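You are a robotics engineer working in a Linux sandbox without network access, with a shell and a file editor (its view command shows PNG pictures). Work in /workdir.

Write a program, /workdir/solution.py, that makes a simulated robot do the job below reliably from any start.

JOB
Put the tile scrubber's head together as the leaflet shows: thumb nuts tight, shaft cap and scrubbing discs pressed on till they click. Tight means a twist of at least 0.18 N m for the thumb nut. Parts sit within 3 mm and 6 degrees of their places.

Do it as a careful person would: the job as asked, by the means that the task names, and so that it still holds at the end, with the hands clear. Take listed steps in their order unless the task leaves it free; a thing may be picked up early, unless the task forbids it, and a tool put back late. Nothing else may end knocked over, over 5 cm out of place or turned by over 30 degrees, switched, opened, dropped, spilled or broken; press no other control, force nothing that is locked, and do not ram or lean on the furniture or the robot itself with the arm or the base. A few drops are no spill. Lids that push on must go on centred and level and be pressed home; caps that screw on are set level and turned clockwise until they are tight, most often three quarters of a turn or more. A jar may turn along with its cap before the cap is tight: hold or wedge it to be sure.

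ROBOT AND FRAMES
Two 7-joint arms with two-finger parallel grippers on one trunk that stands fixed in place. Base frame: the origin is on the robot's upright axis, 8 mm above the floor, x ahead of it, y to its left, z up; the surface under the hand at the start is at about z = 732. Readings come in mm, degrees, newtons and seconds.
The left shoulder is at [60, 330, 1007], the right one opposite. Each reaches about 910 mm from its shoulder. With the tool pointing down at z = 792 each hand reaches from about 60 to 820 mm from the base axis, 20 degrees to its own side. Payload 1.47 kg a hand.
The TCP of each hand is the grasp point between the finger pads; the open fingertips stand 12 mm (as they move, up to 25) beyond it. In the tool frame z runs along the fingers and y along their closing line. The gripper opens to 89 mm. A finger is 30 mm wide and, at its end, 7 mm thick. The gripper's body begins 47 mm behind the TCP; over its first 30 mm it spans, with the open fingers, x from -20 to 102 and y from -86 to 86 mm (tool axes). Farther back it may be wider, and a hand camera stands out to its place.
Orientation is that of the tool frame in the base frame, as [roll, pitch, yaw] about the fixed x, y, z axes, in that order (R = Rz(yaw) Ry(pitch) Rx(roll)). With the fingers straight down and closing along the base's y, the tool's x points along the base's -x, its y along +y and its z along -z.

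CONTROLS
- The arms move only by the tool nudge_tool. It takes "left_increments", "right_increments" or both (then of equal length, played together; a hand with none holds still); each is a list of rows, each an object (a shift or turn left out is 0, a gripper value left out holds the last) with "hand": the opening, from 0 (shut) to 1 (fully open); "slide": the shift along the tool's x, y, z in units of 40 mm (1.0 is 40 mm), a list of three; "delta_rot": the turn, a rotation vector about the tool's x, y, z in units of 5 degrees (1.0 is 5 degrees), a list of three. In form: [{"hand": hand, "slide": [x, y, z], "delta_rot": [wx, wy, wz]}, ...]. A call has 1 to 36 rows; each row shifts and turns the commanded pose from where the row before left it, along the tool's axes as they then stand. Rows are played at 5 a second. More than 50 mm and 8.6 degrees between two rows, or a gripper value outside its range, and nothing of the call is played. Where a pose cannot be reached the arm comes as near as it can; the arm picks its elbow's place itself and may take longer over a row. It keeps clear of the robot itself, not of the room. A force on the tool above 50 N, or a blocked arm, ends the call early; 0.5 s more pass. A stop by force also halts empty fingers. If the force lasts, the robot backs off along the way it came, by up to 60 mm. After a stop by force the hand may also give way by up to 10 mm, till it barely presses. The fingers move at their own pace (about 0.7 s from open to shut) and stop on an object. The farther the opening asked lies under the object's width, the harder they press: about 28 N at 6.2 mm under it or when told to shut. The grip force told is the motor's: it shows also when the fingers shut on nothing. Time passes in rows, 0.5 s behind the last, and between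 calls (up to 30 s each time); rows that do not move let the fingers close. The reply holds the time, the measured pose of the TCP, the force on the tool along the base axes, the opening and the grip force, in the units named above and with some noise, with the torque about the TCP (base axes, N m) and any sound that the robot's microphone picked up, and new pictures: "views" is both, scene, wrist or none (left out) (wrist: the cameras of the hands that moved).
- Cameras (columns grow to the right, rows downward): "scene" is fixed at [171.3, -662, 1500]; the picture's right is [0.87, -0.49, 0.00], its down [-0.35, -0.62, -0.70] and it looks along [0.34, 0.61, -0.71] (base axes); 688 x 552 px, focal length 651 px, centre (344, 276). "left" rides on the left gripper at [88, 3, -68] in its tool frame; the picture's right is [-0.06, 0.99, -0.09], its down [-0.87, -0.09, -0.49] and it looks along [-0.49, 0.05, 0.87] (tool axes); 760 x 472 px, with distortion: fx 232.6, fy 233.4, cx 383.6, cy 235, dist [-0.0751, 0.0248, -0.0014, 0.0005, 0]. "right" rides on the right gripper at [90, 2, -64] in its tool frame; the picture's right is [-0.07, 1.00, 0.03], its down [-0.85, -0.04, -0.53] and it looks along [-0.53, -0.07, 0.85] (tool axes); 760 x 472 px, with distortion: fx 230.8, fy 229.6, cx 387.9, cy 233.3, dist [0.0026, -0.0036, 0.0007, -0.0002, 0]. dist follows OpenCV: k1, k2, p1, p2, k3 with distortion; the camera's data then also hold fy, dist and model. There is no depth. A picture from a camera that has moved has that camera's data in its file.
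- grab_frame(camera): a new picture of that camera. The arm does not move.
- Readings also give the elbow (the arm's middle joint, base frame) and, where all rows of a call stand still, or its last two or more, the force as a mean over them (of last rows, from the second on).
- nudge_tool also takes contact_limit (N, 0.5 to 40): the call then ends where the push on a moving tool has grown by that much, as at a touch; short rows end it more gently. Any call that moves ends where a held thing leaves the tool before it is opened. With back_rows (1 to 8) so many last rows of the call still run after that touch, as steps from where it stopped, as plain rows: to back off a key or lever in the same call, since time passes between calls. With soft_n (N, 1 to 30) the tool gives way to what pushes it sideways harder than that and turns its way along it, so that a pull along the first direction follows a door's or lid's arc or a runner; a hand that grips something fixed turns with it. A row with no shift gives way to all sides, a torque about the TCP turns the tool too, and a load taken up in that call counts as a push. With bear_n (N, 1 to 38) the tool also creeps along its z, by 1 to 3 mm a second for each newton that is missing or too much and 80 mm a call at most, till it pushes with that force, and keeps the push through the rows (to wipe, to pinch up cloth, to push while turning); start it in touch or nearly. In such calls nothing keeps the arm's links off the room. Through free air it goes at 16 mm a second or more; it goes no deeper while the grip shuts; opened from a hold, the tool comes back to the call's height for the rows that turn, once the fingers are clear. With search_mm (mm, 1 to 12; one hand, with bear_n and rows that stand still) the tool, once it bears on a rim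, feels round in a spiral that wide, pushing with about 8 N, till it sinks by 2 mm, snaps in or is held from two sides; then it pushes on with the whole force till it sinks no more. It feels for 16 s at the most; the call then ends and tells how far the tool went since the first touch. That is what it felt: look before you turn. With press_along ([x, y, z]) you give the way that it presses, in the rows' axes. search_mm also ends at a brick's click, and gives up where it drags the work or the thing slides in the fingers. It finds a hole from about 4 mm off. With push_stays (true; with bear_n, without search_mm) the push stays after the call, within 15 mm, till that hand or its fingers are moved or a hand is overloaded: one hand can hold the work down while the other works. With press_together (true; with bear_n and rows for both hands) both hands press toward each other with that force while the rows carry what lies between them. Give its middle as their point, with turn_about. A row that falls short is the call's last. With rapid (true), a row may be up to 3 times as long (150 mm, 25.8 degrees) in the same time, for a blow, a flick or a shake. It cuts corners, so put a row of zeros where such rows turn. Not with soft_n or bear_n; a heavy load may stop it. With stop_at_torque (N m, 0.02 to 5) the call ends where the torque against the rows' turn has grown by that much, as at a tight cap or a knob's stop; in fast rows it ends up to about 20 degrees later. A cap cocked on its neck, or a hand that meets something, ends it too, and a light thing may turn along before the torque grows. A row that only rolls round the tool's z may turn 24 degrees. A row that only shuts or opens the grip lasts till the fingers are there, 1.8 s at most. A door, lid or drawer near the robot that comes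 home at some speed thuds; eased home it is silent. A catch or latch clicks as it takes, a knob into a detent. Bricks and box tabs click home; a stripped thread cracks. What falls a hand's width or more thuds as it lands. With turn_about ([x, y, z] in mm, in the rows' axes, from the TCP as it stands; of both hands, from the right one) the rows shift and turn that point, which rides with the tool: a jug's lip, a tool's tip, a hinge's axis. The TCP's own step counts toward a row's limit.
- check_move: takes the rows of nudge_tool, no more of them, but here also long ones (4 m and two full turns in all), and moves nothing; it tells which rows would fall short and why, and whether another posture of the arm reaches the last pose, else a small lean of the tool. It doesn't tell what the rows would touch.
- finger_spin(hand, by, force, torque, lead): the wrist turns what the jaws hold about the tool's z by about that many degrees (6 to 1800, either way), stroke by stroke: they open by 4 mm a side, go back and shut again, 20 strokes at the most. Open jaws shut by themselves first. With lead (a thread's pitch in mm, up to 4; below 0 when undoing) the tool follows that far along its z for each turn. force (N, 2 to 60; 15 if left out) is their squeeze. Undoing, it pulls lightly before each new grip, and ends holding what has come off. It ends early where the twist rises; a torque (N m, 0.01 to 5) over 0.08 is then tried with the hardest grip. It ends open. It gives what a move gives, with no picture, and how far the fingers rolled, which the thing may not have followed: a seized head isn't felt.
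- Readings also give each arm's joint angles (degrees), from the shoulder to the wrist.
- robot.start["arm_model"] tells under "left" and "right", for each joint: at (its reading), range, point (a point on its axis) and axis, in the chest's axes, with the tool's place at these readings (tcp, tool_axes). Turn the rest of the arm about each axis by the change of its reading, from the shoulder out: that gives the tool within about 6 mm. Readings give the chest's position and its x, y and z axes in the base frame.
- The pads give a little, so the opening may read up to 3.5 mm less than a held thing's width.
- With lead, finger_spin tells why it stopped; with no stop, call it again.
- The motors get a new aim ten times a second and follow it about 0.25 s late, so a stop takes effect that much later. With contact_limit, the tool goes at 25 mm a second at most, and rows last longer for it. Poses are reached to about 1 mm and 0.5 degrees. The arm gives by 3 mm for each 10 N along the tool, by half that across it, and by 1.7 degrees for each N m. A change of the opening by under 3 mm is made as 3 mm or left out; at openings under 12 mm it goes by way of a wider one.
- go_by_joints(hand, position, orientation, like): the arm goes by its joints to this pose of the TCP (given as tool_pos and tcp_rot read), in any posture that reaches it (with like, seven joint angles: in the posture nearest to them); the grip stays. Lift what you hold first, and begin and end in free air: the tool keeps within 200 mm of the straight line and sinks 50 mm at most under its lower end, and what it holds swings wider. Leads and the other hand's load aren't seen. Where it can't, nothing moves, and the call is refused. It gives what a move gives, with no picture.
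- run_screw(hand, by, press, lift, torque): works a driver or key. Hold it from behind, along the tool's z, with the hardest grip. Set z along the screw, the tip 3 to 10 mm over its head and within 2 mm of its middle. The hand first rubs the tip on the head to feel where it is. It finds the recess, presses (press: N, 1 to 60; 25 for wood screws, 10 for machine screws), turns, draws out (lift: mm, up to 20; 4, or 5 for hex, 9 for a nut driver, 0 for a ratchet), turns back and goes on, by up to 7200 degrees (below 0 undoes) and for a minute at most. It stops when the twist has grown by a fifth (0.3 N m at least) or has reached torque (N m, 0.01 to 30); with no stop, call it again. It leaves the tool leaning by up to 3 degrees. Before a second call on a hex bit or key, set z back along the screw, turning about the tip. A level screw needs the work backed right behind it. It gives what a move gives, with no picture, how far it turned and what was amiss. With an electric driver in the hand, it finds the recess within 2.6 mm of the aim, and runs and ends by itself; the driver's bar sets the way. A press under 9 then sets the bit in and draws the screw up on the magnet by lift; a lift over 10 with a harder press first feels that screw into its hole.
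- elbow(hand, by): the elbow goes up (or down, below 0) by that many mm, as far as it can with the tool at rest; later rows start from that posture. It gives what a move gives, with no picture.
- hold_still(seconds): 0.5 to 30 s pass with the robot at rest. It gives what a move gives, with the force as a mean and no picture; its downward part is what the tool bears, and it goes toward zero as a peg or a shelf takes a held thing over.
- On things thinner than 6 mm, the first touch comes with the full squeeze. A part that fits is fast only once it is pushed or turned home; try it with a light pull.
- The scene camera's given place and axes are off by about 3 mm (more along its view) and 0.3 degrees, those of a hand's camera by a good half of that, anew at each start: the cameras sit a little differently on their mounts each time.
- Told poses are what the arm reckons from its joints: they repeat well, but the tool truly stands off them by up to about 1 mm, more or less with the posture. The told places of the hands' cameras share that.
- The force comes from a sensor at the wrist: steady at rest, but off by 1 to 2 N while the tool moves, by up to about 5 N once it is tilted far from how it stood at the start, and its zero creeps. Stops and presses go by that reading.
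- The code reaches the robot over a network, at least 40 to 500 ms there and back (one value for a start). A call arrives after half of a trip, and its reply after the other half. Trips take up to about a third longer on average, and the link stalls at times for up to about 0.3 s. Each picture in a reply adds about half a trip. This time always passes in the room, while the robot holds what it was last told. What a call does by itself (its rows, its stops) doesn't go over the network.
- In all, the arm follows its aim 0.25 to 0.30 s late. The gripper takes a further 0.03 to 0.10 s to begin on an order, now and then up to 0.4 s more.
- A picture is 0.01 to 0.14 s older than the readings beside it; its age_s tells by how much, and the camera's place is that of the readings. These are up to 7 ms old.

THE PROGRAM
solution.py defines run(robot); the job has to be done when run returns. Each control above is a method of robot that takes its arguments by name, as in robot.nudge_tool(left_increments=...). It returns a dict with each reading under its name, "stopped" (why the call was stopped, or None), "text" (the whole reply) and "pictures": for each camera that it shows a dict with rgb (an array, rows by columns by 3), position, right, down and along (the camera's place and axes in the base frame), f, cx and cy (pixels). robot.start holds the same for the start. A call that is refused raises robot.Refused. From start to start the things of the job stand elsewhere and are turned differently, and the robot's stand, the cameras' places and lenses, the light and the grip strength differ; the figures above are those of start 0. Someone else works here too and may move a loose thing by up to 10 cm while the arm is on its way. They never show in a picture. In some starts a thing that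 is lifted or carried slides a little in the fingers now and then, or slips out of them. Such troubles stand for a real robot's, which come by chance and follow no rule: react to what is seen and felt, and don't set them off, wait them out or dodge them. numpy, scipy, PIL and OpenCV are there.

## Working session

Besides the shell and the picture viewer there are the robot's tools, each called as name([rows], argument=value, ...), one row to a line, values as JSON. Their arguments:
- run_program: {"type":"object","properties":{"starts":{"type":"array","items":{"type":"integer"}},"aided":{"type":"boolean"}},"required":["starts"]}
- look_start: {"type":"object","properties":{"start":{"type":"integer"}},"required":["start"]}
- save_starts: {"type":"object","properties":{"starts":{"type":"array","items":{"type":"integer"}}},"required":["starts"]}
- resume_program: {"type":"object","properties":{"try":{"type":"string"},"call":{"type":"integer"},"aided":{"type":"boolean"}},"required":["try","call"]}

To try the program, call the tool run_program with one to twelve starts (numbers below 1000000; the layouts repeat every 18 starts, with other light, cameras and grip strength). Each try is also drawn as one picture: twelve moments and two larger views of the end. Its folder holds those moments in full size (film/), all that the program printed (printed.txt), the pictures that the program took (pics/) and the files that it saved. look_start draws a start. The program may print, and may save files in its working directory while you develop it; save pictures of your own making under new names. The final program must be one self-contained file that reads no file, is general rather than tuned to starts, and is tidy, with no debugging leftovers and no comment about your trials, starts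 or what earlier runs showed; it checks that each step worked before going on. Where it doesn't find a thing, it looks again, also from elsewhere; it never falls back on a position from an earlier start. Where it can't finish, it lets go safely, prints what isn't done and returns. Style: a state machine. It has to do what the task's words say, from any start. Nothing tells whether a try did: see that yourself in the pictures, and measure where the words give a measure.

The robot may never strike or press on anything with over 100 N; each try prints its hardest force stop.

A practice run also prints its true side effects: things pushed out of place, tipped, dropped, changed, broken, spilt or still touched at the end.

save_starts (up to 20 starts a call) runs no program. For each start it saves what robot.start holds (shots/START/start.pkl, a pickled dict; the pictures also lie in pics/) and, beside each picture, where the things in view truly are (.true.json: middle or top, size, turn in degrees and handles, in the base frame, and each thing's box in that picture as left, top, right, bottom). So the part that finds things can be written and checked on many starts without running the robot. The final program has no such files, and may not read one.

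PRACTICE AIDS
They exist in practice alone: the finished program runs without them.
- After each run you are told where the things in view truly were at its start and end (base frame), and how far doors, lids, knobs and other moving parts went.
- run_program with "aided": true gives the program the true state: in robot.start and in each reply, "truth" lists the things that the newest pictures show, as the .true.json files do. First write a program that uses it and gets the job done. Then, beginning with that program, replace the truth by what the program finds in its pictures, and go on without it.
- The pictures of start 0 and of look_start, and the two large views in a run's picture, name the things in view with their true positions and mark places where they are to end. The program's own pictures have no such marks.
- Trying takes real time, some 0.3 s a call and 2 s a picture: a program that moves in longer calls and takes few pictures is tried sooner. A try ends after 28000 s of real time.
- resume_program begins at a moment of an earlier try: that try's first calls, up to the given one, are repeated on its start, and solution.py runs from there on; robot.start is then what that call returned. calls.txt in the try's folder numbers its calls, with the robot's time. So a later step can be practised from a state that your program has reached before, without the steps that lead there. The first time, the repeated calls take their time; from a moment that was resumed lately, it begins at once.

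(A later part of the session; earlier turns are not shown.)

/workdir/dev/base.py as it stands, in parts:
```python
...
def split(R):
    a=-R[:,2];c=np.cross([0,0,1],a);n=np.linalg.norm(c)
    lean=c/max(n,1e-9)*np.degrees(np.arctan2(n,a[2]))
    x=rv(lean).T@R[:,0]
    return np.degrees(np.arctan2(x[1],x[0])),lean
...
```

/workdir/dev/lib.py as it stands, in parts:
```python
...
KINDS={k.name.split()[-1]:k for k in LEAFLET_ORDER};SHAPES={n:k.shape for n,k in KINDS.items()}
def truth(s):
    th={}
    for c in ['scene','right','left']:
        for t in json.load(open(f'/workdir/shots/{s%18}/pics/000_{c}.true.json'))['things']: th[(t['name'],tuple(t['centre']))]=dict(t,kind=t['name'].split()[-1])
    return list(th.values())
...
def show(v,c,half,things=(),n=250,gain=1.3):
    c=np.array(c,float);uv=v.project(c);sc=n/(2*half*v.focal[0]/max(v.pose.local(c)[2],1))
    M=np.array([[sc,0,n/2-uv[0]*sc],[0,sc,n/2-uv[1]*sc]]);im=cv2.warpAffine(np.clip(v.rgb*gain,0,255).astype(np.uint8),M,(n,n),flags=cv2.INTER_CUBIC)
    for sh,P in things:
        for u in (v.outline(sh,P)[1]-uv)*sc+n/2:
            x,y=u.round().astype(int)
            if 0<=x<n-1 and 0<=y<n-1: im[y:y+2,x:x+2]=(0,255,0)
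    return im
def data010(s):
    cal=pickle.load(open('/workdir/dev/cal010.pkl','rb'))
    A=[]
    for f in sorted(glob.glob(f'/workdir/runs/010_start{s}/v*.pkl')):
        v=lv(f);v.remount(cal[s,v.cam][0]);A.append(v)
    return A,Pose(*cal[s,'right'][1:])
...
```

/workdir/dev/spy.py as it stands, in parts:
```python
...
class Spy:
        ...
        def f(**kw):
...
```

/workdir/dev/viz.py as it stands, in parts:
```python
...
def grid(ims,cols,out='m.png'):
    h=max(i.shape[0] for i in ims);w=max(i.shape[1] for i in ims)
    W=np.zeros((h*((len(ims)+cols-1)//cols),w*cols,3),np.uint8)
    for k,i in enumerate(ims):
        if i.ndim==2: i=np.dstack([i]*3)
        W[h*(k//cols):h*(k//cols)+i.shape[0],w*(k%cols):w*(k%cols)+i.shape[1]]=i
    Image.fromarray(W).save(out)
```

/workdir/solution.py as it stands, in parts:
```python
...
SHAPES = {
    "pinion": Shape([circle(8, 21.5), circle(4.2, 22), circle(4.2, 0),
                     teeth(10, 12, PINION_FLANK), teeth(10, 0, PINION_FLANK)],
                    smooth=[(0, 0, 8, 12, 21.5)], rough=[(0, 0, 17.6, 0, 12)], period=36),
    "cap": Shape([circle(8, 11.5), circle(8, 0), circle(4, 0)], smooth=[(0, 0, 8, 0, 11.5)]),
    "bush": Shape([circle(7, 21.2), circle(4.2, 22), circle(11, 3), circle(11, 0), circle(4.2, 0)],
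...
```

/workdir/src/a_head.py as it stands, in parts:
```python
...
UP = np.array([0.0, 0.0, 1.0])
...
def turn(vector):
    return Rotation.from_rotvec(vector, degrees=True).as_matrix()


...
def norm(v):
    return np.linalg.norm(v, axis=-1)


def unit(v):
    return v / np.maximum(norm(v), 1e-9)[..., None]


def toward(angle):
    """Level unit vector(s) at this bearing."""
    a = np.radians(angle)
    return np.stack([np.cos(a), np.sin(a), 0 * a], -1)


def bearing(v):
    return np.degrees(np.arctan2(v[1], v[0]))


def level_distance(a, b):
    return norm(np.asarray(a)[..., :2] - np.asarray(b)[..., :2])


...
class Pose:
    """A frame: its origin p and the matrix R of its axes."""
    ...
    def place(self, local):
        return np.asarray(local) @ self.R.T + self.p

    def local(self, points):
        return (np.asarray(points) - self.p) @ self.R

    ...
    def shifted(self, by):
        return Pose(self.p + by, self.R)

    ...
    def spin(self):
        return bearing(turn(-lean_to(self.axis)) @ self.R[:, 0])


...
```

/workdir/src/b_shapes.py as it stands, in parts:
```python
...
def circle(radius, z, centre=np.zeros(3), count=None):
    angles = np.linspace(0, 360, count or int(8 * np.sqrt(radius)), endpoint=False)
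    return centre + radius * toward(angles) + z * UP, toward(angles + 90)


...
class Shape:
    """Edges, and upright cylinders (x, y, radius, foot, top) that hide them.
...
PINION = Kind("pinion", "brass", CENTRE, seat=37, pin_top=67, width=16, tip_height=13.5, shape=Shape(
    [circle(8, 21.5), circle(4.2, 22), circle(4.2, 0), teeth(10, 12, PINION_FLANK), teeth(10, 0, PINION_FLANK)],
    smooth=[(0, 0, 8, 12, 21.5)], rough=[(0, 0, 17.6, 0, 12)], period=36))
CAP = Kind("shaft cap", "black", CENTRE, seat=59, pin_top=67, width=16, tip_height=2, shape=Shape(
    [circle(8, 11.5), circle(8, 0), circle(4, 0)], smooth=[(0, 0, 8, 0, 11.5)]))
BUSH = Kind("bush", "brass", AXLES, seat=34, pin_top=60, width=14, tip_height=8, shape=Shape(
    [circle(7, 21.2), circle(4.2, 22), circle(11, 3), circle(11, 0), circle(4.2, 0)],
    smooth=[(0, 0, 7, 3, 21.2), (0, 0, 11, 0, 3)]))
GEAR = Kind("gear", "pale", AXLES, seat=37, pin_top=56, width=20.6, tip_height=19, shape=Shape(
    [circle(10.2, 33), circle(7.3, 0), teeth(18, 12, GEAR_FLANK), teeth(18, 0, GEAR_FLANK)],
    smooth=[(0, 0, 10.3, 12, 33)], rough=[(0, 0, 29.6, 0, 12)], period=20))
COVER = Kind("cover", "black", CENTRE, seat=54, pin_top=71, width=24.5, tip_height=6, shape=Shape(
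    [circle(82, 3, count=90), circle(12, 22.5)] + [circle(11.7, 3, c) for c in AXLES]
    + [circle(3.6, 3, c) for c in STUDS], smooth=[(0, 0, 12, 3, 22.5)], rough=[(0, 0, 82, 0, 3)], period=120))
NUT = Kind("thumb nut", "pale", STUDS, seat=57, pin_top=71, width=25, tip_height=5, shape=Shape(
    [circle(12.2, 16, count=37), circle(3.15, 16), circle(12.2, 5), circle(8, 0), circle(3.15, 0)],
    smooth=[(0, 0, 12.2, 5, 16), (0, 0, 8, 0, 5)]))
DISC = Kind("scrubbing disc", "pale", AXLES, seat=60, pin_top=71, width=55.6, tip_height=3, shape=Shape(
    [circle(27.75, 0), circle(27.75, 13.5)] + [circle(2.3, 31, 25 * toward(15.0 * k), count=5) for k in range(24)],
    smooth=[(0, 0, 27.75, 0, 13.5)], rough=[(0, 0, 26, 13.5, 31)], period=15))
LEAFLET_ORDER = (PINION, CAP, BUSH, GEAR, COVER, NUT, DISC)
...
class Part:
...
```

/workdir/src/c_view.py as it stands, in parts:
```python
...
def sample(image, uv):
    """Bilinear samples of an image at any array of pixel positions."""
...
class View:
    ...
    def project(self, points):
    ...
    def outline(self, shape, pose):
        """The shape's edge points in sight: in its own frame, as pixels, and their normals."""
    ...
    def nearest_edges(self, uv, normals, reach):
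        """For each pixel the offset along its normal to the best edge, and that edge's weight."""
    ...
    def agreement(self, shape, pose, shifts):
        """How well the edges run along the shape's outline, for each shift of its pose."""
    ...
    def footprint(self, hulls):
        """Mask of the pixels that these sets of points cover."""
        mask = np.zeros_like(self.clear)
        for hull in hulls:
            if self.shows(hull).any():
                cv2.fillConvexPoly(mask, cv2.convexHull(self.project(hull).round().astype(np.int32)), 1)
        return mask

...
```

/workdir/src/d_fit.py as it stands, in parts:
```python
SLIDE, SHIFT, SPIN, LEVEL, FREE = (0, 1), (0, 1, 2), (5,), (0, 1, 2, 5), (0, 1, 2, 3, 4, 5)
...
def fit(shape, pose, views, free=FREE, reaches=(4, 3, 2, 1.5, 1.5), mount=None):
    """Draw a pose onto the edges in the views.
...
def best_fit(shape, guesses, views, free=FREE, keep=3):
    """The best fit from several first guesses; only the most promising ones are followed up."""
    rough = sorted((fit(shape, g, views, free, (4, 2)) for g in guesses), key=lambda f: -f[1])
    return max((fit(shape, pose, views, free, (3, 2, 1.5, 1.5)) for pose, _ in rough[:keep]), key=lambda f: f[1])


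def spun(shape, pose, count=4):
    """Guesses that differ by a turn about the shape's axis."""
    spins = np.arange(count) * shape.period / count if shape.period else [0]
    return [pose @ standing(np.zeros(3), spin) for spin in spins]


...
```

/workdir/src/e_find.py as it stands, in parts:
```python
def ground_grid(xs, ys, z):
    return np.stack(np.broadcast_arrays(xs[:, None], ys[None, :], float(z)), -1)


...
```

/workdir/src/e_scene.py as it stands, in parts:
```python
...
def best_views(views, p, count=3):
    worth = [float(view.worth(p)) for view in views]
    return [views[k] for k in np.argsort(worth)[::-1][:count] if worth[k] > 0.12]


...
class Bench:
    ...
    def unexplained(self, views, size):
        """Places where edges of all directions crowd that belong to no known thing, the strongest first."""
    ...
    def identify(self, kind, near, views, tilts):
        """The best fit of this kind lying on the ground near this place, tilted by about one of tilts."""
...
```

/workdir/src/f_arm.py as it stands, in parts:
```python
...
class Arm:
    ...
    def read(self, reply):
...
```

```bash
cd /workdir && cat > dev/t3.py <<'E'
exec(open('dev/lib.py').read())
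ANY=(0,15,25,38,52,66,80,90,104,160,180)
ims=[]
for s,kind in ((5,NUT),(12,NUT),(13,NUT),(17,NUT),(14,CAP)):
    A,H=data010(s);V=[v for v in A if v.meta['tag']=='survey']
    B=Bench(H);T=[t for t in truth(s) if t['kind'] in SHAPES]
    for t in T:
        k=KINDS[t['kind']]
        if not(k is kind and (t['tilt'] or k is CAP)): B.loose.append(B.identify(k,np.array(t['centre']),V,(0,) if not t['tilt'] else (t['tilt'],)))
    P,q,m=B.unexplained(V,7)
    F=[B.identify(kind,p,V,ANY) for p in P[:8]]
    o=np.argsort([-f.score for f in F])[:4]
    print(s,[(int(i),round(float(q[i]),2),round(F[i].score,2),round(F[i].pose.tilt),H.local(F[i].middle).round().tolist()) for i in o])
    if kind is CAP:
        t=[t for t in T if t['kind']=='cap'][0];i=np.argmin(level_distance(P,t['centre']));print(i,q[i],P[i]-t['centre'])
    for i in o:
        vs=best_views(V,F[i].middle)*2+V[:2]
        for v in vs[:2]: ims.append(show(v,F[i].middle,26,[(kind.shape,F[i].pose)],n=180))
viz.grid(ims,8)
E
python3 dev/t3.py
```

```text
5 [(7, 0.2, 0.64, 86, [192.0, 95.0, -6.0]), (1, 0.37, 0.64, 59, [-160.0, 31.0, 5.0]), (0, 0.37, 0.54, 65, [-183.0, 194.0, 2.0]), (5, 0.23, 0.5, 54, [125.0, -377.0, 9.0])]
12 [(4, 0.22, 0.6, 90, [-226.0, 152.0, -0.0]), (0, 0.48, 0.58, 61, [-187.0, 345.0, -5.0]), (1, 0.41, 0.53, 58, [-156.0, 26.0, 12.0]), (2, 0.25, 0.46, 63, [-160.0, 377.0, 6.0])]
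13 [(6, 0.23, 0.6, 91, [196.0, 165.0, 5.0]), (2, 0.27, 0.47, 58, [-156.0, 377.0, 9.0]), (0, 0.35, 0.46, 59, [-162.0, -38.0, 1.0]), (1, 0.3, 0.46, 19, [-187.0, 141.0, -4.0])]
17 [(6, 0.2, 0.65, 92, [220.0, 301.0, -1.0]), (0, 0.48, 0.64, 68, [-184.0, 301.0, -2.0]), (7, 0.17, 0.62, 90, [-225.0, 184.0, -2.0]), (5, 0.21, 0.53, 60, [129.0, 379.0, 8.0])]
14 [(5, 0.28, 0.72, 3, [-71.0, -168.0, 5.0]), (4, 0.28, 0.65, 61, [-154.0, -26.0, 15.0]), (1, 0.34, 0.64, 55, [-154.0, -4.0, 16.0]), (0, 0.39, 0.62, 55, [-157.0, 33.0, 12.0])]
5 0.2755303740931288 [3.93 0.41 1.84]
```

View /workdir/m.png

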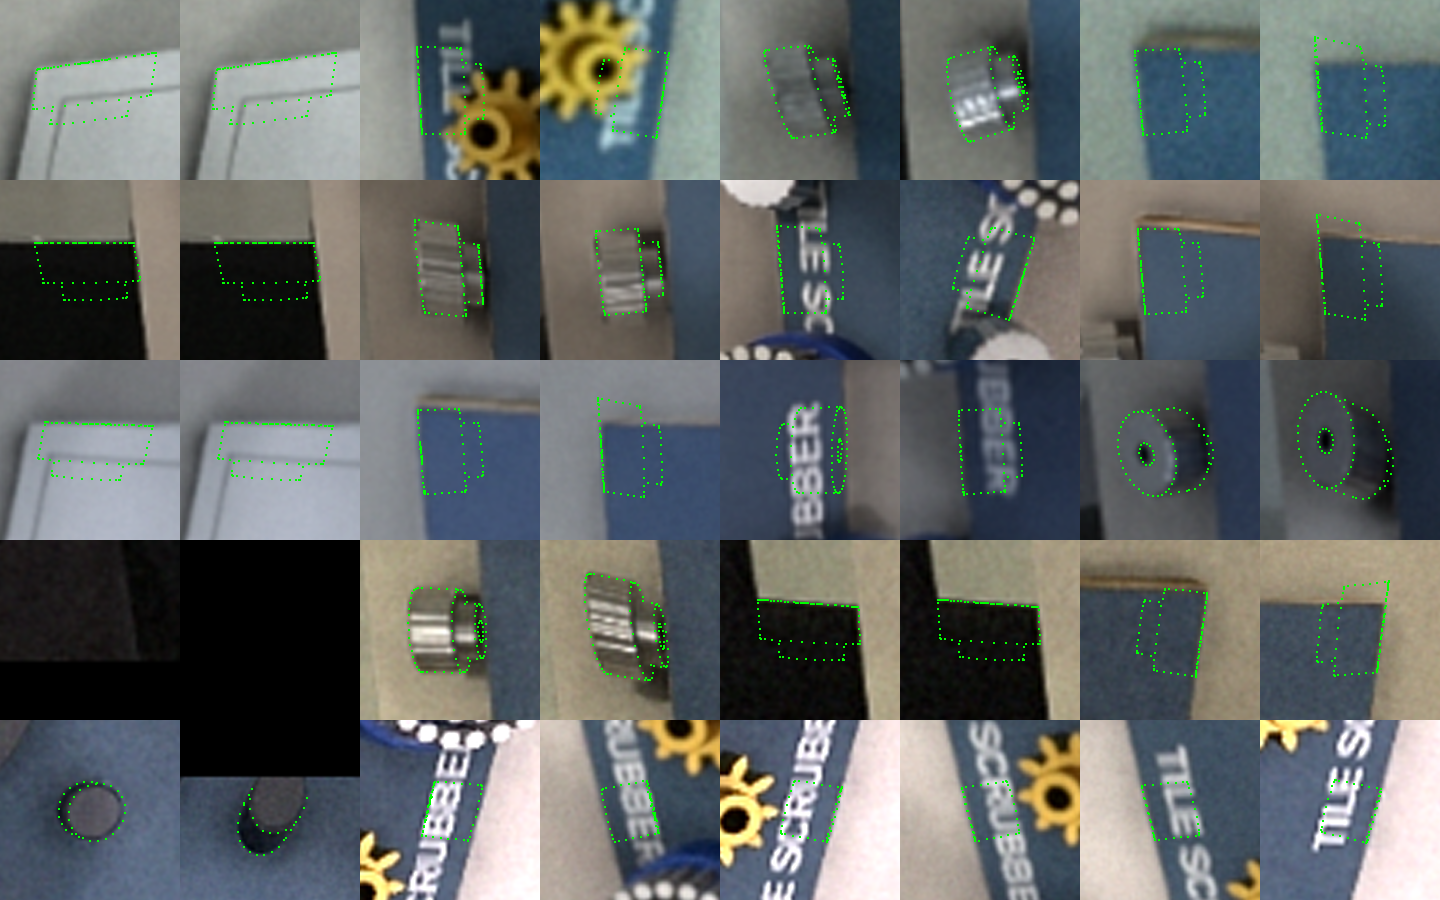

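```bash
cd /workdir && cat > src/e_scene.py <<'E'


# ---------------------------------------------------------------------------------------------
# The bench: the housing in its stops, the board under it and the parts round it
# ---------------------------------------------------------------------------------------------

BOARD_MIDDLE, BOARD_HALF_SIZE, BOARD_THICKNESS = np.array([-15.5, 0.0]), np.array([159.5, 390.5]), 12.0
BOARD_CORNERS = [circle(5, 0, np.append(BOARD_MIDDLE + way * (BOARD_HALF_SIZE - 2), 0))[0]
                 for way in itertools.product((1, -1), repeat=2)]
BOARD_LABEL = np.array(list(itertools.product((-165, -157), (-52, 52), [0])))
FIXTURE = [(0, 0, 86, 0, 54), (0, 0, 68, 0, 71), (97, 0, 19, 0, 38), (120, 0, 20, 0, 38)] + [
    (x, side * y, radius, 0, 25) for x, y, radius in ((102, 24, 12), (-41, 84, 8)) for side in (1, -1)]
SEARCH_MARGIN = 70.0
UPRIGHT, TIPPED = (0,), (0, 16, 25, 38, 52, 66, 80, 90, 104, 130, 160, 180)
GOOD_FIT = 0.44


def attitudes(shape, tilts, spin):
    """Ways in which a shape may lie, with bearings counted from spin."""
    for tilt in tilts:
        count = max(1, 4 * int(np.ceil(5 * np.sin(np.radians(tilt)) - 0.01)))
        for angle in spin + np.arange(count) * 360 / count:
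            yield from spun(shape, Pose(np.zeros(3), turn(tilt * toward(angle))), 1 if shape is COVER.shape else 3)


def best_views(views, p, count=3):
    worth = [float(view.worth(p)) for view in views]
    return [views[k] for k in np.argsort(worth)[::-1][:count] if worth[k] > 0.12]


def colour_matches(part, views):
    """Whether the part's warmth, and its brightness against the pictures', suit its kind."""
    values = []
    for view in views:
        body = part.middle + 0.8 * (part.hull - part.middle)
        tones = view.tones[(view.footprint([body]) & view.clear) > 0]
        if len(tones):
            red, green, blue = np.percentile(tones, 70, axis=0)
            values.append((red / blue, green / np.median(view.tones[::8, ::8, 1])))
    warmth, brightness = np.mean(values, 0) if values else (0, 0)
    return {"brass": warmth > 1.27, "black": warmth < 1.27 and brightness < 1.15,
            "pale": warmth < 1.27 and brightness > 0.75}[part.kind.colour]


def all_round(part, views):
    """The share of the part's outline that lies on edges, on its two weakest sides."""
    shares = []
    for view in views:
        _, uv, normals = view.outline(part.kind.shape, part.pose)
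        if len(uv) > 12:
            offsets, weights = view.nearest_edges(uv, normals, 2)
            sides = bearing((uv - view.project(part.middle)).T) // 60
            hits = weights * np.exp(-(offsets / 1.5) ** 2)
            shares.append(np.mean(sorted(hits[sides == side].mean() for side in set(sides))[:2]))
    return np.mean(shares) if shares else 0.0


class Bench:
    def __init__(self, housing):
        self.housing = housing
        self.loose, self.fitted = [], []

    def beyond_board(self, points):
        """Level distance from the board, below zero on it."""
        beyond = np.abs(self.housing.local(points)[..., :2] - BOARD_MIDDLE) - BOARD_HALF_SIZE
        return np.maximum(beyond[..., 0], beyond[..., 1])

    def ground(self, points):
        return self.housing.p[2] - BOARD_THICKNESS * (self.beyond_board(points) > 0)

    def cells(self, step, margin):
        half = BOARD_HALF_SIZE + margin
        xs, ys = (np.arange(a, b, step) for a, b in zip(BOARD_MIDDLE - half, BOARD_MIDDLE + half))
        return self.housing.place(ground_grid(xs, ys, 0))

    def missing(self, kind):
        return len(kind.places) - sum(part.kind is kind for part in self.loose + self.fitted)

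    def unexplained(self, views, size):
        """Places where edges of all directions crowd that belong to no known thing, the strongest first."""
        known = [self.housing.place(hull) for hull in [*map(rims, FIXTURE), *BOARD_CORNERS, BOARD_LABEL]]
        known += [part.hull for part in self.loose + self.fitted]
        cells = self.cells(2.0, SEARCH_MARGIN)
        cells[..., 2] = ndimage.gaussian_filter(self.ground(cells), 8) + min(size, 16)
        total, weight = 0.0, 0.05
        for view in views:
            free = view.clear > cv2.dilate(view.footprint(known), np.ones((5, 5), np.uint8))
            grain = sample(cv2.blur(np.dstack([view.grain, free]) * free[..., None], (3, 3)), view.project(cells))
            grain = cv2.GaussianBlur(grain, (0, 0), size / 2)
            worth = view.worth(cells)
            total += worth * (grain[..., 2] - norm(grain[..., :2]))
            weight += worth * (grain[..., 3] + 0.1)
        crowd = total / weight
        peaks = (crowd == ndimage.maximum_filter(crowd, size + 2)) & (crowd > 0.09)
        return cells[peaks][np.argsort(-crowd[peaks])]

    def identify(self, kind, near, views, tilts):
        """The best fit of this kind lying on the ground near this place, tilted by about one of tilts."""
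        shape, views = kind.shape, best_views(views, near)
        steps = np.arange(-9 - shape.radius / 2, 9 + shape.radius / 2, 1.5)
        offsets = ground_grid(steps, steps, 0).reshape(-1, 3)
        offsets = offsets[norm(offsets) <= steps[-1]]
        found = []
        for attitude in attitudes(shape, tilts, self.housing.spin):
            pose = attitude.shifted(near - attitude.place(shape.middle))
            hull = pose.place(shape.hull[::2]) + offsets[:, None]
            shifts = offsets + np.max(self.ground(hull) - hull[..., 2], 1)[:, None] * UP
            scores = sum(view.agreement(shape, pose, shifts) for view in views[:2]) + np.zeros(len(shifts))
            found.append((scores.max(), pose.shifted(shifts[np.argmax(scores)])))
        guesses = [pose for _, pose in sorted(found, key=lambda f: -f[0])[:8]]
        if kind is COVER:
            guesses = spun(shape, guesses[0], 24)
        return Part(kind, *best_fit(shape, guesses, views, ON_GROUND if tilts == UPRIGHT else FREE, keep=2))

    def plausible(self, part, views):
        views, hull = best_views(views, part.middle), part.hull
        alone = all(level_distance(part.middle, other.middle) > max(part.kind.shape.radius, other.kind.shape.radius)
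                    for other in self.loose)
        return (part.score > GOOD_FIT and alone and abs(np.min(hull[:, 2] - self.ground(hull))) < 5
                and colour_matches(part, views) and all_round(part, views) > 0.25)

    def search(self, views, kinds, tilts):
        """Add to the loose parts those missing ones that the views show; large kinds go first."""
        for size, group in ((21, (COVER, DISC, GEAR)), (7, (PINION, BUSH, NUT, CAP))):
            wanted = [kind for kind in group if kind in kinds and self.missing(kind)]
            if not wanted:
                continue
            count = sum(map(self.missing, LEAFLET_ORDER)) + (10 if tilts == UPRIGHT else 4)
            doubtful = []
            for near in self.unexplained(views, size)[:count]:
                if any(level_distance(near, part.middle) < part.kind.shape.radius for part in self.loose):
                    continue
                fits = [self.identify(kind, near, views, tilts) for kind in wanted if self.missing(kind)]
                for part in sorted(fits, key=lambda part: -part.score):
                    part.ar = all_round(part, best_views(views, part.middle)); LOG.append(part)
                    if part.score > 0.66 and self.plausible(part, views):
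                        self.loose.append(part)
                doubtful += fits
            for part in sorted(doubtful, key=lambda part: -part.score):
                if self.missing(part.kind) and self.plausible(part, views):
                    self.loose.append(part)
LOG=[]
E
sed -i 's/^SLIDE, SHIFT, SPIN, LEVEL, FREE = .*/SHIFT, SPIN, ON_GROUND, LEVEL, FREE = (0, 1, 2), (5,), (0, 1, 5), (0, 1, 2, 5), (0, 1, 2, 3, 4, 5)/' src/d_fit.py
cat > dev/t2.py <<'E'
exec(open('dev/lib.py').read())
for s in [int(a) for a in sys.argv[1:]]:
    A,H=data010(s);V=[v for v in A if v.meta['tag']=='survey']
    B=Bench(H);T=[t for t in truth(s) if t['kind'] in SHAPES];LOG.clear();tt=[]
    for tilts in (UPRIGHT,TIPPED):
        t0=time.time();B.search(V,LEAFLET_ORDER,tilts);tt.append(round(time.time()-t0))
    def judge(f):
        t=min(T,key=lambda t:level_distance(t['centre'],f.middle));d=norm(t['centre']-f.middle)
        return d<5 and KINDS[t['kind']] is f.kind and abs(t['tilt']-f.pose.tilt)<12,t,d
    def txt(f): ok,t,d=judge(f);return f"{f.kind.name.split()[-1]}{f.pose.tilt:.0f}:{f.score:.2f}/{f.ar:.2f}"+(f"@{t['kind']}{t['tilt']}" if d<15 else '')
    good=[f for f in B.loose if judge(f)[0]]
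    print(s,tt,len(good),'minup',txt(min([f for f in good if f.pose.tilt<5],key=lambda f:f.ar)),'odd',*[txt(f) for f in good if f.pose.tilt>5],'WRONG',*[txt(f) for f in B.loose if f not in good],'REJ',*[txt(f) for f in LOG if f not in B.loose and (f.score>.44 and f.ar>.17 or judge(f)[0])])
E
(OMP_NUM_THREADS=1 python3 dev/t2.py 1 5 6 8 9 12 > /tmp/a.txt & OMP_NUM_THREADS=1 python3 dev/t2.py 13 14 15 16 17 26 > /tmp/b.txt; wait); cat /tmp/a.txt /tmp/b.txt | sed 's/0\././g'
```

```text
1 [7, 22] 15 minup bush0:.50/.44@bush0 odd gear20:.70/.66@gear21 WRONG REJ
5 [7, 2] 14 minup disc0:.56/.51@disc0 odd nut65:.54/.41@nut66 WRONG bush0:.45/.40@bush35 REJ cap0:.48/.32@pinion0 cap0:.46/.39@bush0 nut86:.64/.24
6 [5, 5] 15 minup nut0:.71/.51@nut0 odd disc20:.82/.79@disc20 WRONG REJ cap0:.44/.36 cap0:.47/.30@bush0
8 [4, 4] 15 minup nut0:.67/.49@nut0 odd cap93:.70/.57@cap90 nut67:.48/.43@nut62 WRONG REJ cap0:.74/.64@pinion0 bush0:.44/.19@pinion0 cap76:.50/.26@nut62
9 [7, 21] 13 minup nut0:.62/.40@nut0 odd gear23:.69/.64@gear24 WRONG cap0:.46/.39 REJ cap0:.59/.42 pinion0:.44/.36 cap0:.48/.33@bush0 bush0:.47/.40@disc20 nut0:.44/.37@disc20 cap0:.56/.23@cap0 cap0:.45/.35
12 [5, 6] 14 minup gear0:.77/.60@gear0 odd WRONG REJ cap0:.55/.47@bush0 cap0:.47/.19@bush0 nut61:.58/.45@nut57
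13 [7, 16] 13 minup bush0:.64/.55@bush0 odd WRONG nut0:.45/.42 REJ cap0:.46/.42 cap0:.46/.37@pinion0 pinion0:.65/.64@pinion0 cap0:.47/.38@pinion0 cap0:.45/.28@bush0 disc20:.74/.71@disc20
14 [5, 23] 15 minup cap0:.69/.49@cap0 odd gear18:.61/.56@gear18 bush103:.56/.38@bush104 WRONG REJ cap0:.52/.38@pinion0 gear101:.47/.20 bush103:.56/.41@bush104
15 [5, 3] 15 minup cover0:.61/.54@cover0 odd nut56:.61/.53@nut56 WRONG REJ cap0:.50/.38@pinion0 cap0:.47/.31@bush0 cap0:.47/.21@bush0
16 [6, 7] 15 minup cap0:.63/.51@cap0 odd disc19:.78/.77@disc19 bush37:.63/.54@bush39 WRONG REJ bush0:.45/.24@pinion0 cap0:.46/.33@disc19 bush37:.63/.54@bush39 bush159:.55/.45@nut0
17 [6, 3] 14 minup cap0:.62/.39@cap0 odd nut68:.64/.56@nut66 WRONG nut84:.47/.30@nut90 REJ cap0:.49/.35@bush0 cap0:.49/.34@bush0 cap0:.46/.31@bush0 nut90:.62/.25
26 [4, 4] 15 minup nut0:.60/.48@nut0 odd cap94:.67/.51@cap90 nut69:.50/.42@nut62 WRONG REJ pinion0:.65/.67@pinion0 cap0:.46/.35@pinion0 cap0:.65/.35@pinion0 cap77:.48/.30@nut62
```

```bash
cd /workdir && python3 - <<'E'
s=open('src/e_scene.py').read()
i=s.index('    def search(self')
s=s[:i]+'''    def search(self, views, kinds=LEAFLET_ORDER, ways=(UPRIGHT, TIPPED)):
        """Add to the loose parts those missing ones that the views show; large kinds go first."""
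        for (size, group), tilts in itertools.product(SIZE_GROUPS, ways):
            wanted = [kind for kind in group if kind in kinds and self.missing(kind)]
            count = sum(map(self.missing, LEAFLET_ORDER)) + (10 if tilts == UPRIGHT else 4)
            doubtful = []
            for near in self.unexplained(views, size)[:count] if wanted else []:
                fits = [self.identify(kind, near, views, tilts) for kind in wanted
                        if self.missing(kind) and self.vacant(near, 0)]
                for part in fits: part.ar = all_round(part, best_views(views, part.middle)); LOG.append(part)
                self.admit(fits, views, SURE_FIT)
                doubtful += fits
            self.admit(doubtful, views, 0.55 if tilts != ways[-1] else GOOD_FIT)

    def vacant(self, p, radius):
        return all(level_distance(p, part.middle) > max(radius, part.kind.shape.radius) for part in self.loose)

    def admit(self, parts, views, least):
        for part in sorted(parts, key=lambda part: -part.score):
            near, hull = best_views(views, part.middle), part.hull
            part.why=(self.vacant(part.middle, part.kind.shape.radius),round(np.min(hull[:, 2] - self.ground(hull))),bool(colour_matches(part, near)))
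            if (part.score > least and self.missing(part.kind) and self.vacant(part.middle, part.kind.shape.radius)
                    and abs(np.min(hull[:, 2] - self.ground(hull))) < 5
                    and colour_matches(part, near) and all_round(part, near) > 0.27):
                self.loose.append(part)
LOG=[]
'''
i=s.index('    def plausible');j=s.index('    def search(self');s=s[:i]+s[j:]
s=s.replace("GOOD_FIT = 0.44","SIZE_GROUPS = ((21, (COVER, DISC, GEAR)), (7, (PINION, BUSH, NUT, CAP)))\nGOOD_FIT, SURE_FIT = 0.42, 0.66")
s=s.replace("    return {\"brass\"","    part.col=(round(float(warmth),2),round(float(brightness),2))\n    return {\"brass\"")
open('src/e_scene.py','w').write(s)
s=open('dev/t2.py').read()
s=s.replace("for tilts in (UPRIGHT,TIPPED):","if 1:").replace("B.search(V,LEAFLET_ORDER,tilts)","B.search(V)")
s=s.replace("*[txt(f) for f in LOG if f not in B.loose and (f.score>.44 and f.ar>.17 or judge(f)[0])]","*[txt(f)+str(f.why)+str(f.col) for f in LOG if f not in B.loose and (f.score>.42 and f.ar>.2 and f.why[0] and f.why[2] or judge(f)[0] and f.why[0])],'COL',min(f.col[0] for f in good if f.kind.colour=='brass'),max(f.col[0] for f in good if f.kind.colour!='brass'),max(f.col[1] for f in good if f.kind.colour=='black'),min(f.col[1] for f in good if f.kind.colour=='pale')")
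open('dev/t2.py','w').write(s)
E
(OMP_NUM_THREADS=1 python3 dev/t2.py 1 5 6 8 9 12 > /tmp/a.txt & OMP_NUM_THREADS=1 python3 dev/t2.py 13 14 15 16 17 26 > /tmp/b.txt; wait); cat /tmp/a.txt /tmp/b.txt | sed 's/0\././g'
```

```text
1 [58] 15 minup bush4:.52/.41@bush0 odd gear20:.70/.66@gear21 WRONG REJ bush0:.50/.44@bush0(True, 0, True)(1.75, .98) COL 1.74 1.08 .83 1.07
5 [13] 15 minup disc0:.56/.51@disc0 odd bush35:.61/.49@bush35 nut65:.54/.41@nut66 WRONG REJ bush0:.45/.40@bush35(True, 0, True)(1.53, .91) nut86:.64/.24(True, -6, True)(.99, 1.48) COL 1.51 1.01 .86 1.07
6 [10] 15 minup nut0:.71/.51@nut0 odd disc20:.82/.79@disc20 WRONG REJ COL 1.51 1.11 .97 1.14
8 [9] 15 minup nut0:.67/.49@nut0 odd cap93:.70/.57@cap90 nut67:.48/.43@nut62 WRONG REJ COL 1.48 1.09 .8 1.19
9 [30] 14 minup nut0:.62/.40@nut0 odd disc20:.74/.72@disc20 gear23:.69/.64@gear24 WRONG REJ gear59:.59/.25(True, 5, True)(1.08, 1.32) bush0:.55/.50@bush0(True, 0, True)(1.61, .87) cap0:.56/.23@cap0(True, -12, True)(.99, .95) cap10:.60/.28@cap0(True, -12, True)(.99, .95) COL 1.44 1.07 .84 1.0
12 [13] 14 minup gear0:.77/.60@gear0 odd WRONG REJ nut61:.58/.45@nut57(True, -5, True)(1.06, 1.03) COL 1.61 1.1 .86 1.11
13 [14] 15 minup bush0:.64/.55@bush0 odd disc20:.74/.71@disc20 nut19:.46/.41@nut23 WRONG REJ nut91:.60/.24(True, 4, True)(.95, 1.42) COL 1.42 1.01 .81 1.02
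14 [72] 13 minup cap0:.69/.49@cap0 odd bush103:.56/.38@bush104 WRONG gear123:.63/.37@pinion0 REJ gear18:.61/.56@gear18(True, -1, True)(1.07, 1.31) gear101:.48/.21(True, -3, True)(1.06, 1.17) COL 1.76 1.06 .92 1.21
15 [9] 15 minup cover0:.61/.54@cover0 odd nut56:.61/.53@nut56 WRONG REJ COL 1.56 1.06 .92 1.13
16 [14] 15 minup cap0:.63/.51@cap0 odd disc19:.78/.77@disc19 bush37:.63/.54@bush39 WRONG REJ COL 1.48 1.07 .76 .91
17 [10] 14 minup cap0:.62/.39@cap0 odd nut68:.64/.56@nut66 WRONG nut84:.47/.30@nut90 REJ nut0:.43/.29@nut90(True, 0, True)(1.07, 1.2) COL 1.83 1.14 .94 1.09
26 [10] 15 minup nut0:.60/.48@nut0 odd cap94:.67/.51@cap90 nut69:.50/.42@nut62 WRONG REJ COL 1.56 1.02 .8 1.17
```

```bash
cd /workdir && cat > src/e_scene.py <<'E'


# ---------------------------------------------------------------------------------------------
# The bench: the housing in its stops, the board under it and the parts round it
# ---------------------------------------------------------------------------------------------

BOARD_MIDDLE, BOARD_HALF_SIZE, BOARD_THICKNESS = np.array([-15.5, 0.0]), np.array([159.5, 390.5]), 12.0
MAT_CORNERS = [np.append(BOARD_MIDDLE + way * (BOARD_HALF_SIZE - 2), 0)
               for way in ((1, 1), (1, -1), (-1, -1), (-1, 1))]
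MAT = Shape([(np.linspace(a, b, 60), np.tile(unit(b - a), (60, 1)))
             for a, b in zip(MAT_CORNERS, np.roll(MAT_CORNERS, 1, 0))])
LABEL = np.array(list(itertools.product((-165, -157), (-52, 52), [0])))
FIXTURE = [(0, 0, 86, 0, 54), (0, 0, 68, 0, 71), (97, 0, 19, 0, 38), (120, 0, 20, 0, 38)] + [
    (x, side * y, radius, 0, 25) for x, y, radius in ((102, 24, 12), (-41, 84, 8)) for side in (1, -1)]
LANDMARKS = [*map(rims, FIXTURE), *(circle(5, 0, corner)[0] for corner in MAT_CORNERS), LABEL]

SEARCH_MARGIN = 70.0
UPRIGHT, LEANING, TIPPED = (0,), (0, 16, 25, 38), (0, 16, 25, 38, 52, 66, 80, 90, 104, 130, 160, 180)
SEARCH_PASSES = ((21, (COVER, DISC, GEAR), UPRIGHT), (21, (DISC, GEAR), LEANING),
                 (7, (PINION, BUSH, NUT, CAP), UPRIGHT), (7, (PINION, BUSH, NUT, CAP), TIPPED),
                 (21, (DISC, GEAR), TIPPED))
GONE, FAIR_FIT, GOOD_FIT = 0.18, 0.33, 0.46


def attitudes(shape, tilts, spin):
    """Ways in which a shape may lie, with bearings counted from spin."""
    for tilt in tilts:
        count = max(1, 4 * int(np.ceil(5 * np.sin(np.radians(tilt)) - 0.01)))
        for angle in spin + np.arange(count) * 360 / count:
            yield from spun(shape, Pose(np.zeros(3), turn(tilt * toward(angle))), 1 if shape is COVER.shape else 3)


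def best_views(views, p, count=3):
    worth = [float(view.worth(p)) for view in views]
    return [views[k] for k in np.argsort(worth)[::-1][:count] if worth[k] > 0.12]


def colour_matches(part, views):
    """Whether the part's warmth, and its brightness against the pictures', suit its kind."""
    values = []
    for view in views:
        body = part.middle + 0.8 * (part.hull - part.middle)
        tones = view.tones[(view.footprint([body]) & view.clear) > 0]
        if len(tones):
            red, green, blue = np.percentile(tones, 70, axis=0)
            values.append((red / blue, green / np.median(view.tones[::8, ::8, 1])))
    warmth, brightness = np.mean(values, 0) if values else (0, 0)
    return {"brass": warmth > 1.27, "black": warmth < 1.27 and brightness < 1.15,
            "pale": warmth < 1.27 and brightness > 0.75}[part.kind.colour]


def measure(kind, guesses, views, free):
    """The part that fits best. Its score is high only if its outline shows on all sides."""
    pose, share = best_fit(kind.shape, guesses, views, free, keep=2)
    part, weakest = Part(kind, pose), []
    for view in views:
        _, uv, normals = view.outline(kind.shape, pose)
        if len(uv) > 12:
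            offsets, weights = view.nearest_edges(uv, normals, 2)
            sides = bearing((uv - view.project(part.middle)).T) // 60
            hits = weights * np.exp(-(offsets / 1.5) ** 2)
            weakest.append(np.mean(sorted(hits[sides == side].mean() for side in set(sides))[:2]))
    part.score = float(np.cbrt(share * np.mean(weakest) ** 2)) if weakest else 0.0
    return part


class Bench:
    def __init__(self, housing):
        self.housing = self.board = housing
        self.loose, self.fitted = [], []

    def beyond_board(self, points):
        """Level distance from the board, below zero on it."""
        beyond = np.abs(self.board.local(points)[..., :2] - BOARD_MIDDLE) - BOARD_HALF_SIZE
        return np.maximum(beyond[..., 0], beyond[..., 1])

    def ground(self, points, margin=0.0):
        return self.housing.p[2] - BOARD_THICKNESS * (self.beyond_board(points) > margin)

    def supports(self, part):
        hull = part.hull
        return min(hull[:, 2] - self.ground(hull, 3)) < 4 and min(hull[:, 2] - self.ground(hull, -4)) > -4

    def vacant(self, p, radius):
        return all(level_distance(p, part.middle) > max(radius, part.kind.shape.radius) for part in self.loose)

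    def missing(self, kind):
        return len(kind.places) - sum(part.kind is kind for part in self.loose + self.fitted)

    def cells(self, step, margin):
        half = BOARD_HALF_SIZE + margin
        xs, ys = (np.arange(a, b, step) for a, b in zip(BOARD_MIDDLE - half, BOARD_MIDDLE + half))
        return self.board.place(ground_grid(xs, ys, 0))

    def unexplained(self, views, size):
        """Places where edges of all directions crowd that belong to no known thing, the strongest first."""
        known = [*map(self.housing.place, LANDMARKS), *(part.hull for part in self.loose + self.fitted)]
        cells = self.cells(2.0, SEARCH_MARGIN)
        cells[..., 2] = ndimage.gaussian_filter(self.ground(cells), 8) + min(size, 16)
        total, weight = 0.0, 0.05
        for view in views:
            free = view.clear > cv2.dilate(view.footprint(known), np.ones((5, 5), np.uint8))
            grain = sample(cv2.blur(np.dstack([view.grain, free]) * free[..., None], (3, 3)), view.project(cells))
            grain = cv2.GaussianBlur(grain, (0, 0), size / 2)
            worth = view.worth(cells)
            total += worth * (grain[..., 2] - norm(grain[..., :2]))
            weight += worth * (grain[..., 3] + 0.1)
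        crowd = total / weight
        peaks = (crowd == ndimage.maximum_filter(crowd, size + 2)) & (crowd > 0.09)
        return cells[peaks][np.argsort(-crowd[peaks])]

    def identify(self, kind, near, views, tilts):
        """The best fit of this kind lying on the ground near this place, tilted by about one of tilts."""
        shape, views = kind.shape, best_views(views, near)
        steps = np.arange(-9 - shape.radius / 2, 9 + shape.radius / 2, 1.5)
        offsets = ground_grid(steps, steps, 0).reshape(-1, 3)
        offsets = offsets[norm(offsets) <= steps[-1]]
        found = []
        for attitude in attitudes(shape, tilts, self.board.spin):
            pose = attitude.shifted(near - attitude.place(shape.middle))
            hull = pose.place(shape.hull[::2]) + offsets[:, None]
            shifts = offsets + np.max(self.ground(hull, -2) - hull[..., 2], 1)[:, None] * UP
            scores = sum(view.agreement(shape, pose, shifts) for view in views[:2]) + np.zeros(len(shifts))
            found.append((scores.max(), pose.shifted(shifts[np.argmax(scores)])))
        guesses = [pose for _, pose in sorted(found, key=lambda f: -f[0])[:8]]
        if kind is COVER:
            guesses = spun(shape, guesses[0], 24)
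        return measure(kind, guesses, views, ON_GROUND if tilts == UPRIGHT else FREE)

    def search(self, views, passes=SEARCH_PASSES):
        """Add to the loose parts those missing ones that the views show."""
        for size, kinds, tilts in passes:
            if not any(map(self.missing, kinds)):
                continue
            doubtful = []
            count = sum(map(self.missing, LEAFLET_ORDER)) + (10 if tilts == UPRIGHT else 3)
            for near in self.unexplained(views, size)[:count]:
                fits = [self.identify(kind, near, views, tilts) for kind in kinds
                        if self.missing(kind) and self.vacant(near, 0)]
                self.admit(fits, views, GOOD_FIT)
                doubtful += fits
            if tilts == TIPPED:
                self.admit(doubtful, views, FAIR_FIT)

    def admit(self, parts, views, least):
        for part in sorted(parts, key=lambda part: -part.score):
            if (part.score > least and self.missing(part.kind) and self.vacant(part.middle, part.kind.shape.radius)
                    and self.supports(part) and colour_matches(part, best_views(views, part.middle))):
                self.loose.append(part)
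E
cat > dev/t2.py <<'E'
exec(open('dev/lib.py').read())
LOG=[];_id=Bench.identify
def idf(*a):
    p=_id(*a);LOG.append(p);return p
Bench.identify=idf
for s in [int(a) for a in sys.argv[1:]]:
    A,H=data010(s);V=[v for v in A if v.meta['tag']=='survey']
    B=Bench(H);B.board,q=fit(MAT,H,V,(0,1,5));T=[t for t in truth(s) if t['kind'] in SHAPES];LOG.clear()
    t0=time.time();B.search(V);tt=round(time.time()-t0)
    def judge(f):
        t=min(T,key=lambda t:level_distance(t['centre'],f.middle));d=norm(t['centre']-f.middle)
        return d<5 and KINDS[t['kind']] is f.kind and abs(t['tilt']-f.pose.tilt)<12,t,d
    def txt(f): ok,t,d=judge(f);return f"{f.kind.name.split()[-1]}{f.pose.tilt:.0f}:{f.score:.2f}"+(f"@{t['tilt']},d{d:.1f}" if d<15 else '')
    good=[f for f in B.loose if judge(f)[0]]
    print(s,tt,len(good),'minup',txt(min([f for f in good if f.pose.tilt<5],key=lambda f:f.score)),'odd',*[txt(f) for f in good if f.pose.tilt>5],'WRONG',*[txt(f) for f in B.loose if f not in good],'REJ',*[txt(f) for f in LOG if f.score>.28 and B.vacant(f.middle,5) and B.supports(f) and colour_matches(f,best_views(V,f.middle))])
    o=[]
    for tg in sorted(set(v.meta['tag'] for v in A if isinstance(v.meta['tag'],tuple))):
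        W=[v for v in A if v.meta['tag']==tg]
        if len(W)==4: o.append(txt(B.identify(KINDS[tg[0]],np.array(tg[1])+[3,3,0],W,LEANING if tg[0] in('gear','disc') else TIPPED)))
    print('    close',*o)
E
sed -i 's/^MAT = Shape(\[(np.linspace(a, b, 60), np.tile(unit(b - a), (60, 1)))$/&/; s/np.roll(MAT_CORNERS, 1, 0))\])/np.roll(MAT_CORNERS, 1, 0))], period=360)/' src/e_scene.py
(OMP_NUM_THREADS=1 python3 dev/t2.py 1 5 6 8 9 12 > /tmp/a.txt & OMP_NUM_THREADS=1 python3 dev/t2.py 13 14 15 16 17 26 > /tmp/b.txt; wait); cat /tmp/a.txt /tmp/b.txt | sed 's/:0\./:./g'
```

```text
1 8 15 minup bush0:.46@0,d0.8 odd gear20:.67@21,d1.2 WRONG REJ
    close gear21:.62@21,d0.6
5 8 15 minup disc0:.53@0,d1.2 odd bush35:.53@35,d1.4 nut65:.44@66,d1.6 WRONG REJ
    close bush35:.63@35,d0.3 nut67:.47@66,d1.0
6 7 15 minup nut0:.57@0,d1.0 odd disc20:.80@20,d0.6 WRONG REJ
    close disc19:.64@20,d0.5
8 8 15 minup nut0:.55@0,d0.5 odd cap93:.61@90,d1.1 nut67:.45@62,d1.6 WRONG REJ
    close cap91:.62@90,d0.8 nut62:.49@62,d2.4
9 11 14 minup nut0:.46@0,d0.7 odd disc20:.73@20,d1.7 gear23:.65@24,d1.5 WRONG REJ cap0:.31@0,d1.3
    close cap4:.51@0,d0.9 disc20:.69@20,d0.5 gear24:.64@24,d0.6
12 8 14 minup cover0:.63@0,d0.6 odd WRONG REJ
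    close nut60:.60@57,d0.8
13 9 15 minup cap0:.58@0,d1.8 odd disc20:.72@20,d1.4 nut18:.43@23,d2.7 WRONG REJ nut92:.32
    close disc20:.70@20,d0.7 nut21:.54@23,d1.8
14 10 15 minup cap0:.49@0,d1.1 odd gear18:.57@18,d2.0 bush103:.45@104,d1.3 WRONG REJ
    close bush104:.45@104,d1.6 gear17:.49@18,d1.4
15 6 15 minup cover0:.56@0,d1.1 odd nut57:.55@56,d0.2 WRONG REJ
    close nut58:.62@56,d1.3
16 8 15 minup cap0:.55@0,d1.3 odd disc19:.77@19,d1.5 bush37:.57@39,d1.4 WRONG REJ
    close bush39:.64@39,d0.8 cap2:.46@0,d0.8 disc19:.65@19,d0.6
17 7 15 minup cap0:.47@0,d1.0 odd nut68:.59@66,d3.0 nut99:.34@90,d4.5 WRONG REJ
    close nut66:.54@66,d1.9 nut84:.31@90,d2.3
26 6 15 minup nut0:.52@0,d0.4 odd nut59:.46@62,d1.2 cap95:.57@90,d1.3 WRONG REJ
    close cap90:.54@90,d0.8 nut64:.49@62,d1.5
```

```bash
cd /workdir && cat > dev/t3.py <<'E'
exec(open('dev/lib.py').read())
ims=[]
for s in (8,17,15):
    A,H=data010(s);B=Bench(H)
    for tg in sorted(set(v.meta['tag'] for v in A if isinstance(v.meta['tag'],tuple))):
        W=[v for v in A if v.meta['tag']==tg]
        if len(W)==4 and tg[0]=='nut':
            f=B.identify(NUT,np.array(tg[1]),W,TIPPED);print(s,f.score,f.pose.tilt,f.middle-tg[1],f.hull[:,2].min()-H.p[2],[ (t['size'],t['foot_top_z'],t['tilt']) for t in truth(s) if tuple(t['centre'])==tg[1]])
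            for v in W: ims.append(show(v,f.middle,21,[(NUT.shape,f.pose)],n=300,gain=1.4))
viz.grid(ims,4)
E
python3 dev/t3.py
```

```text
8 0.4843235504820329 61.82474475084525 [ 0.57  0.23 -2.22] -13.795587256512931 [([26.0, 26.0, 16.0], [730.0, 769.0], 62)]
17 0.5685768636354862 67.14632764280427 [ 1.24  0.09 -1.  ] -12.953697204983314 [([26.0, 26.0, 16.0], [733.0, 768.0], 66)]
17 0.3163247392296096 130.83354710575492 [-0.4  -1.01  2.34] -11.695125093968954 [([26.0, 26.0, 16.0], [735.0, 768.0], 90)]
15 0.6133441576042287 58.412407900433855 [-0.01  1.09  0.64] -11.29298716488961 [([26.0, 26.0, 16.0], [741.0, 780.0], 56)]
```

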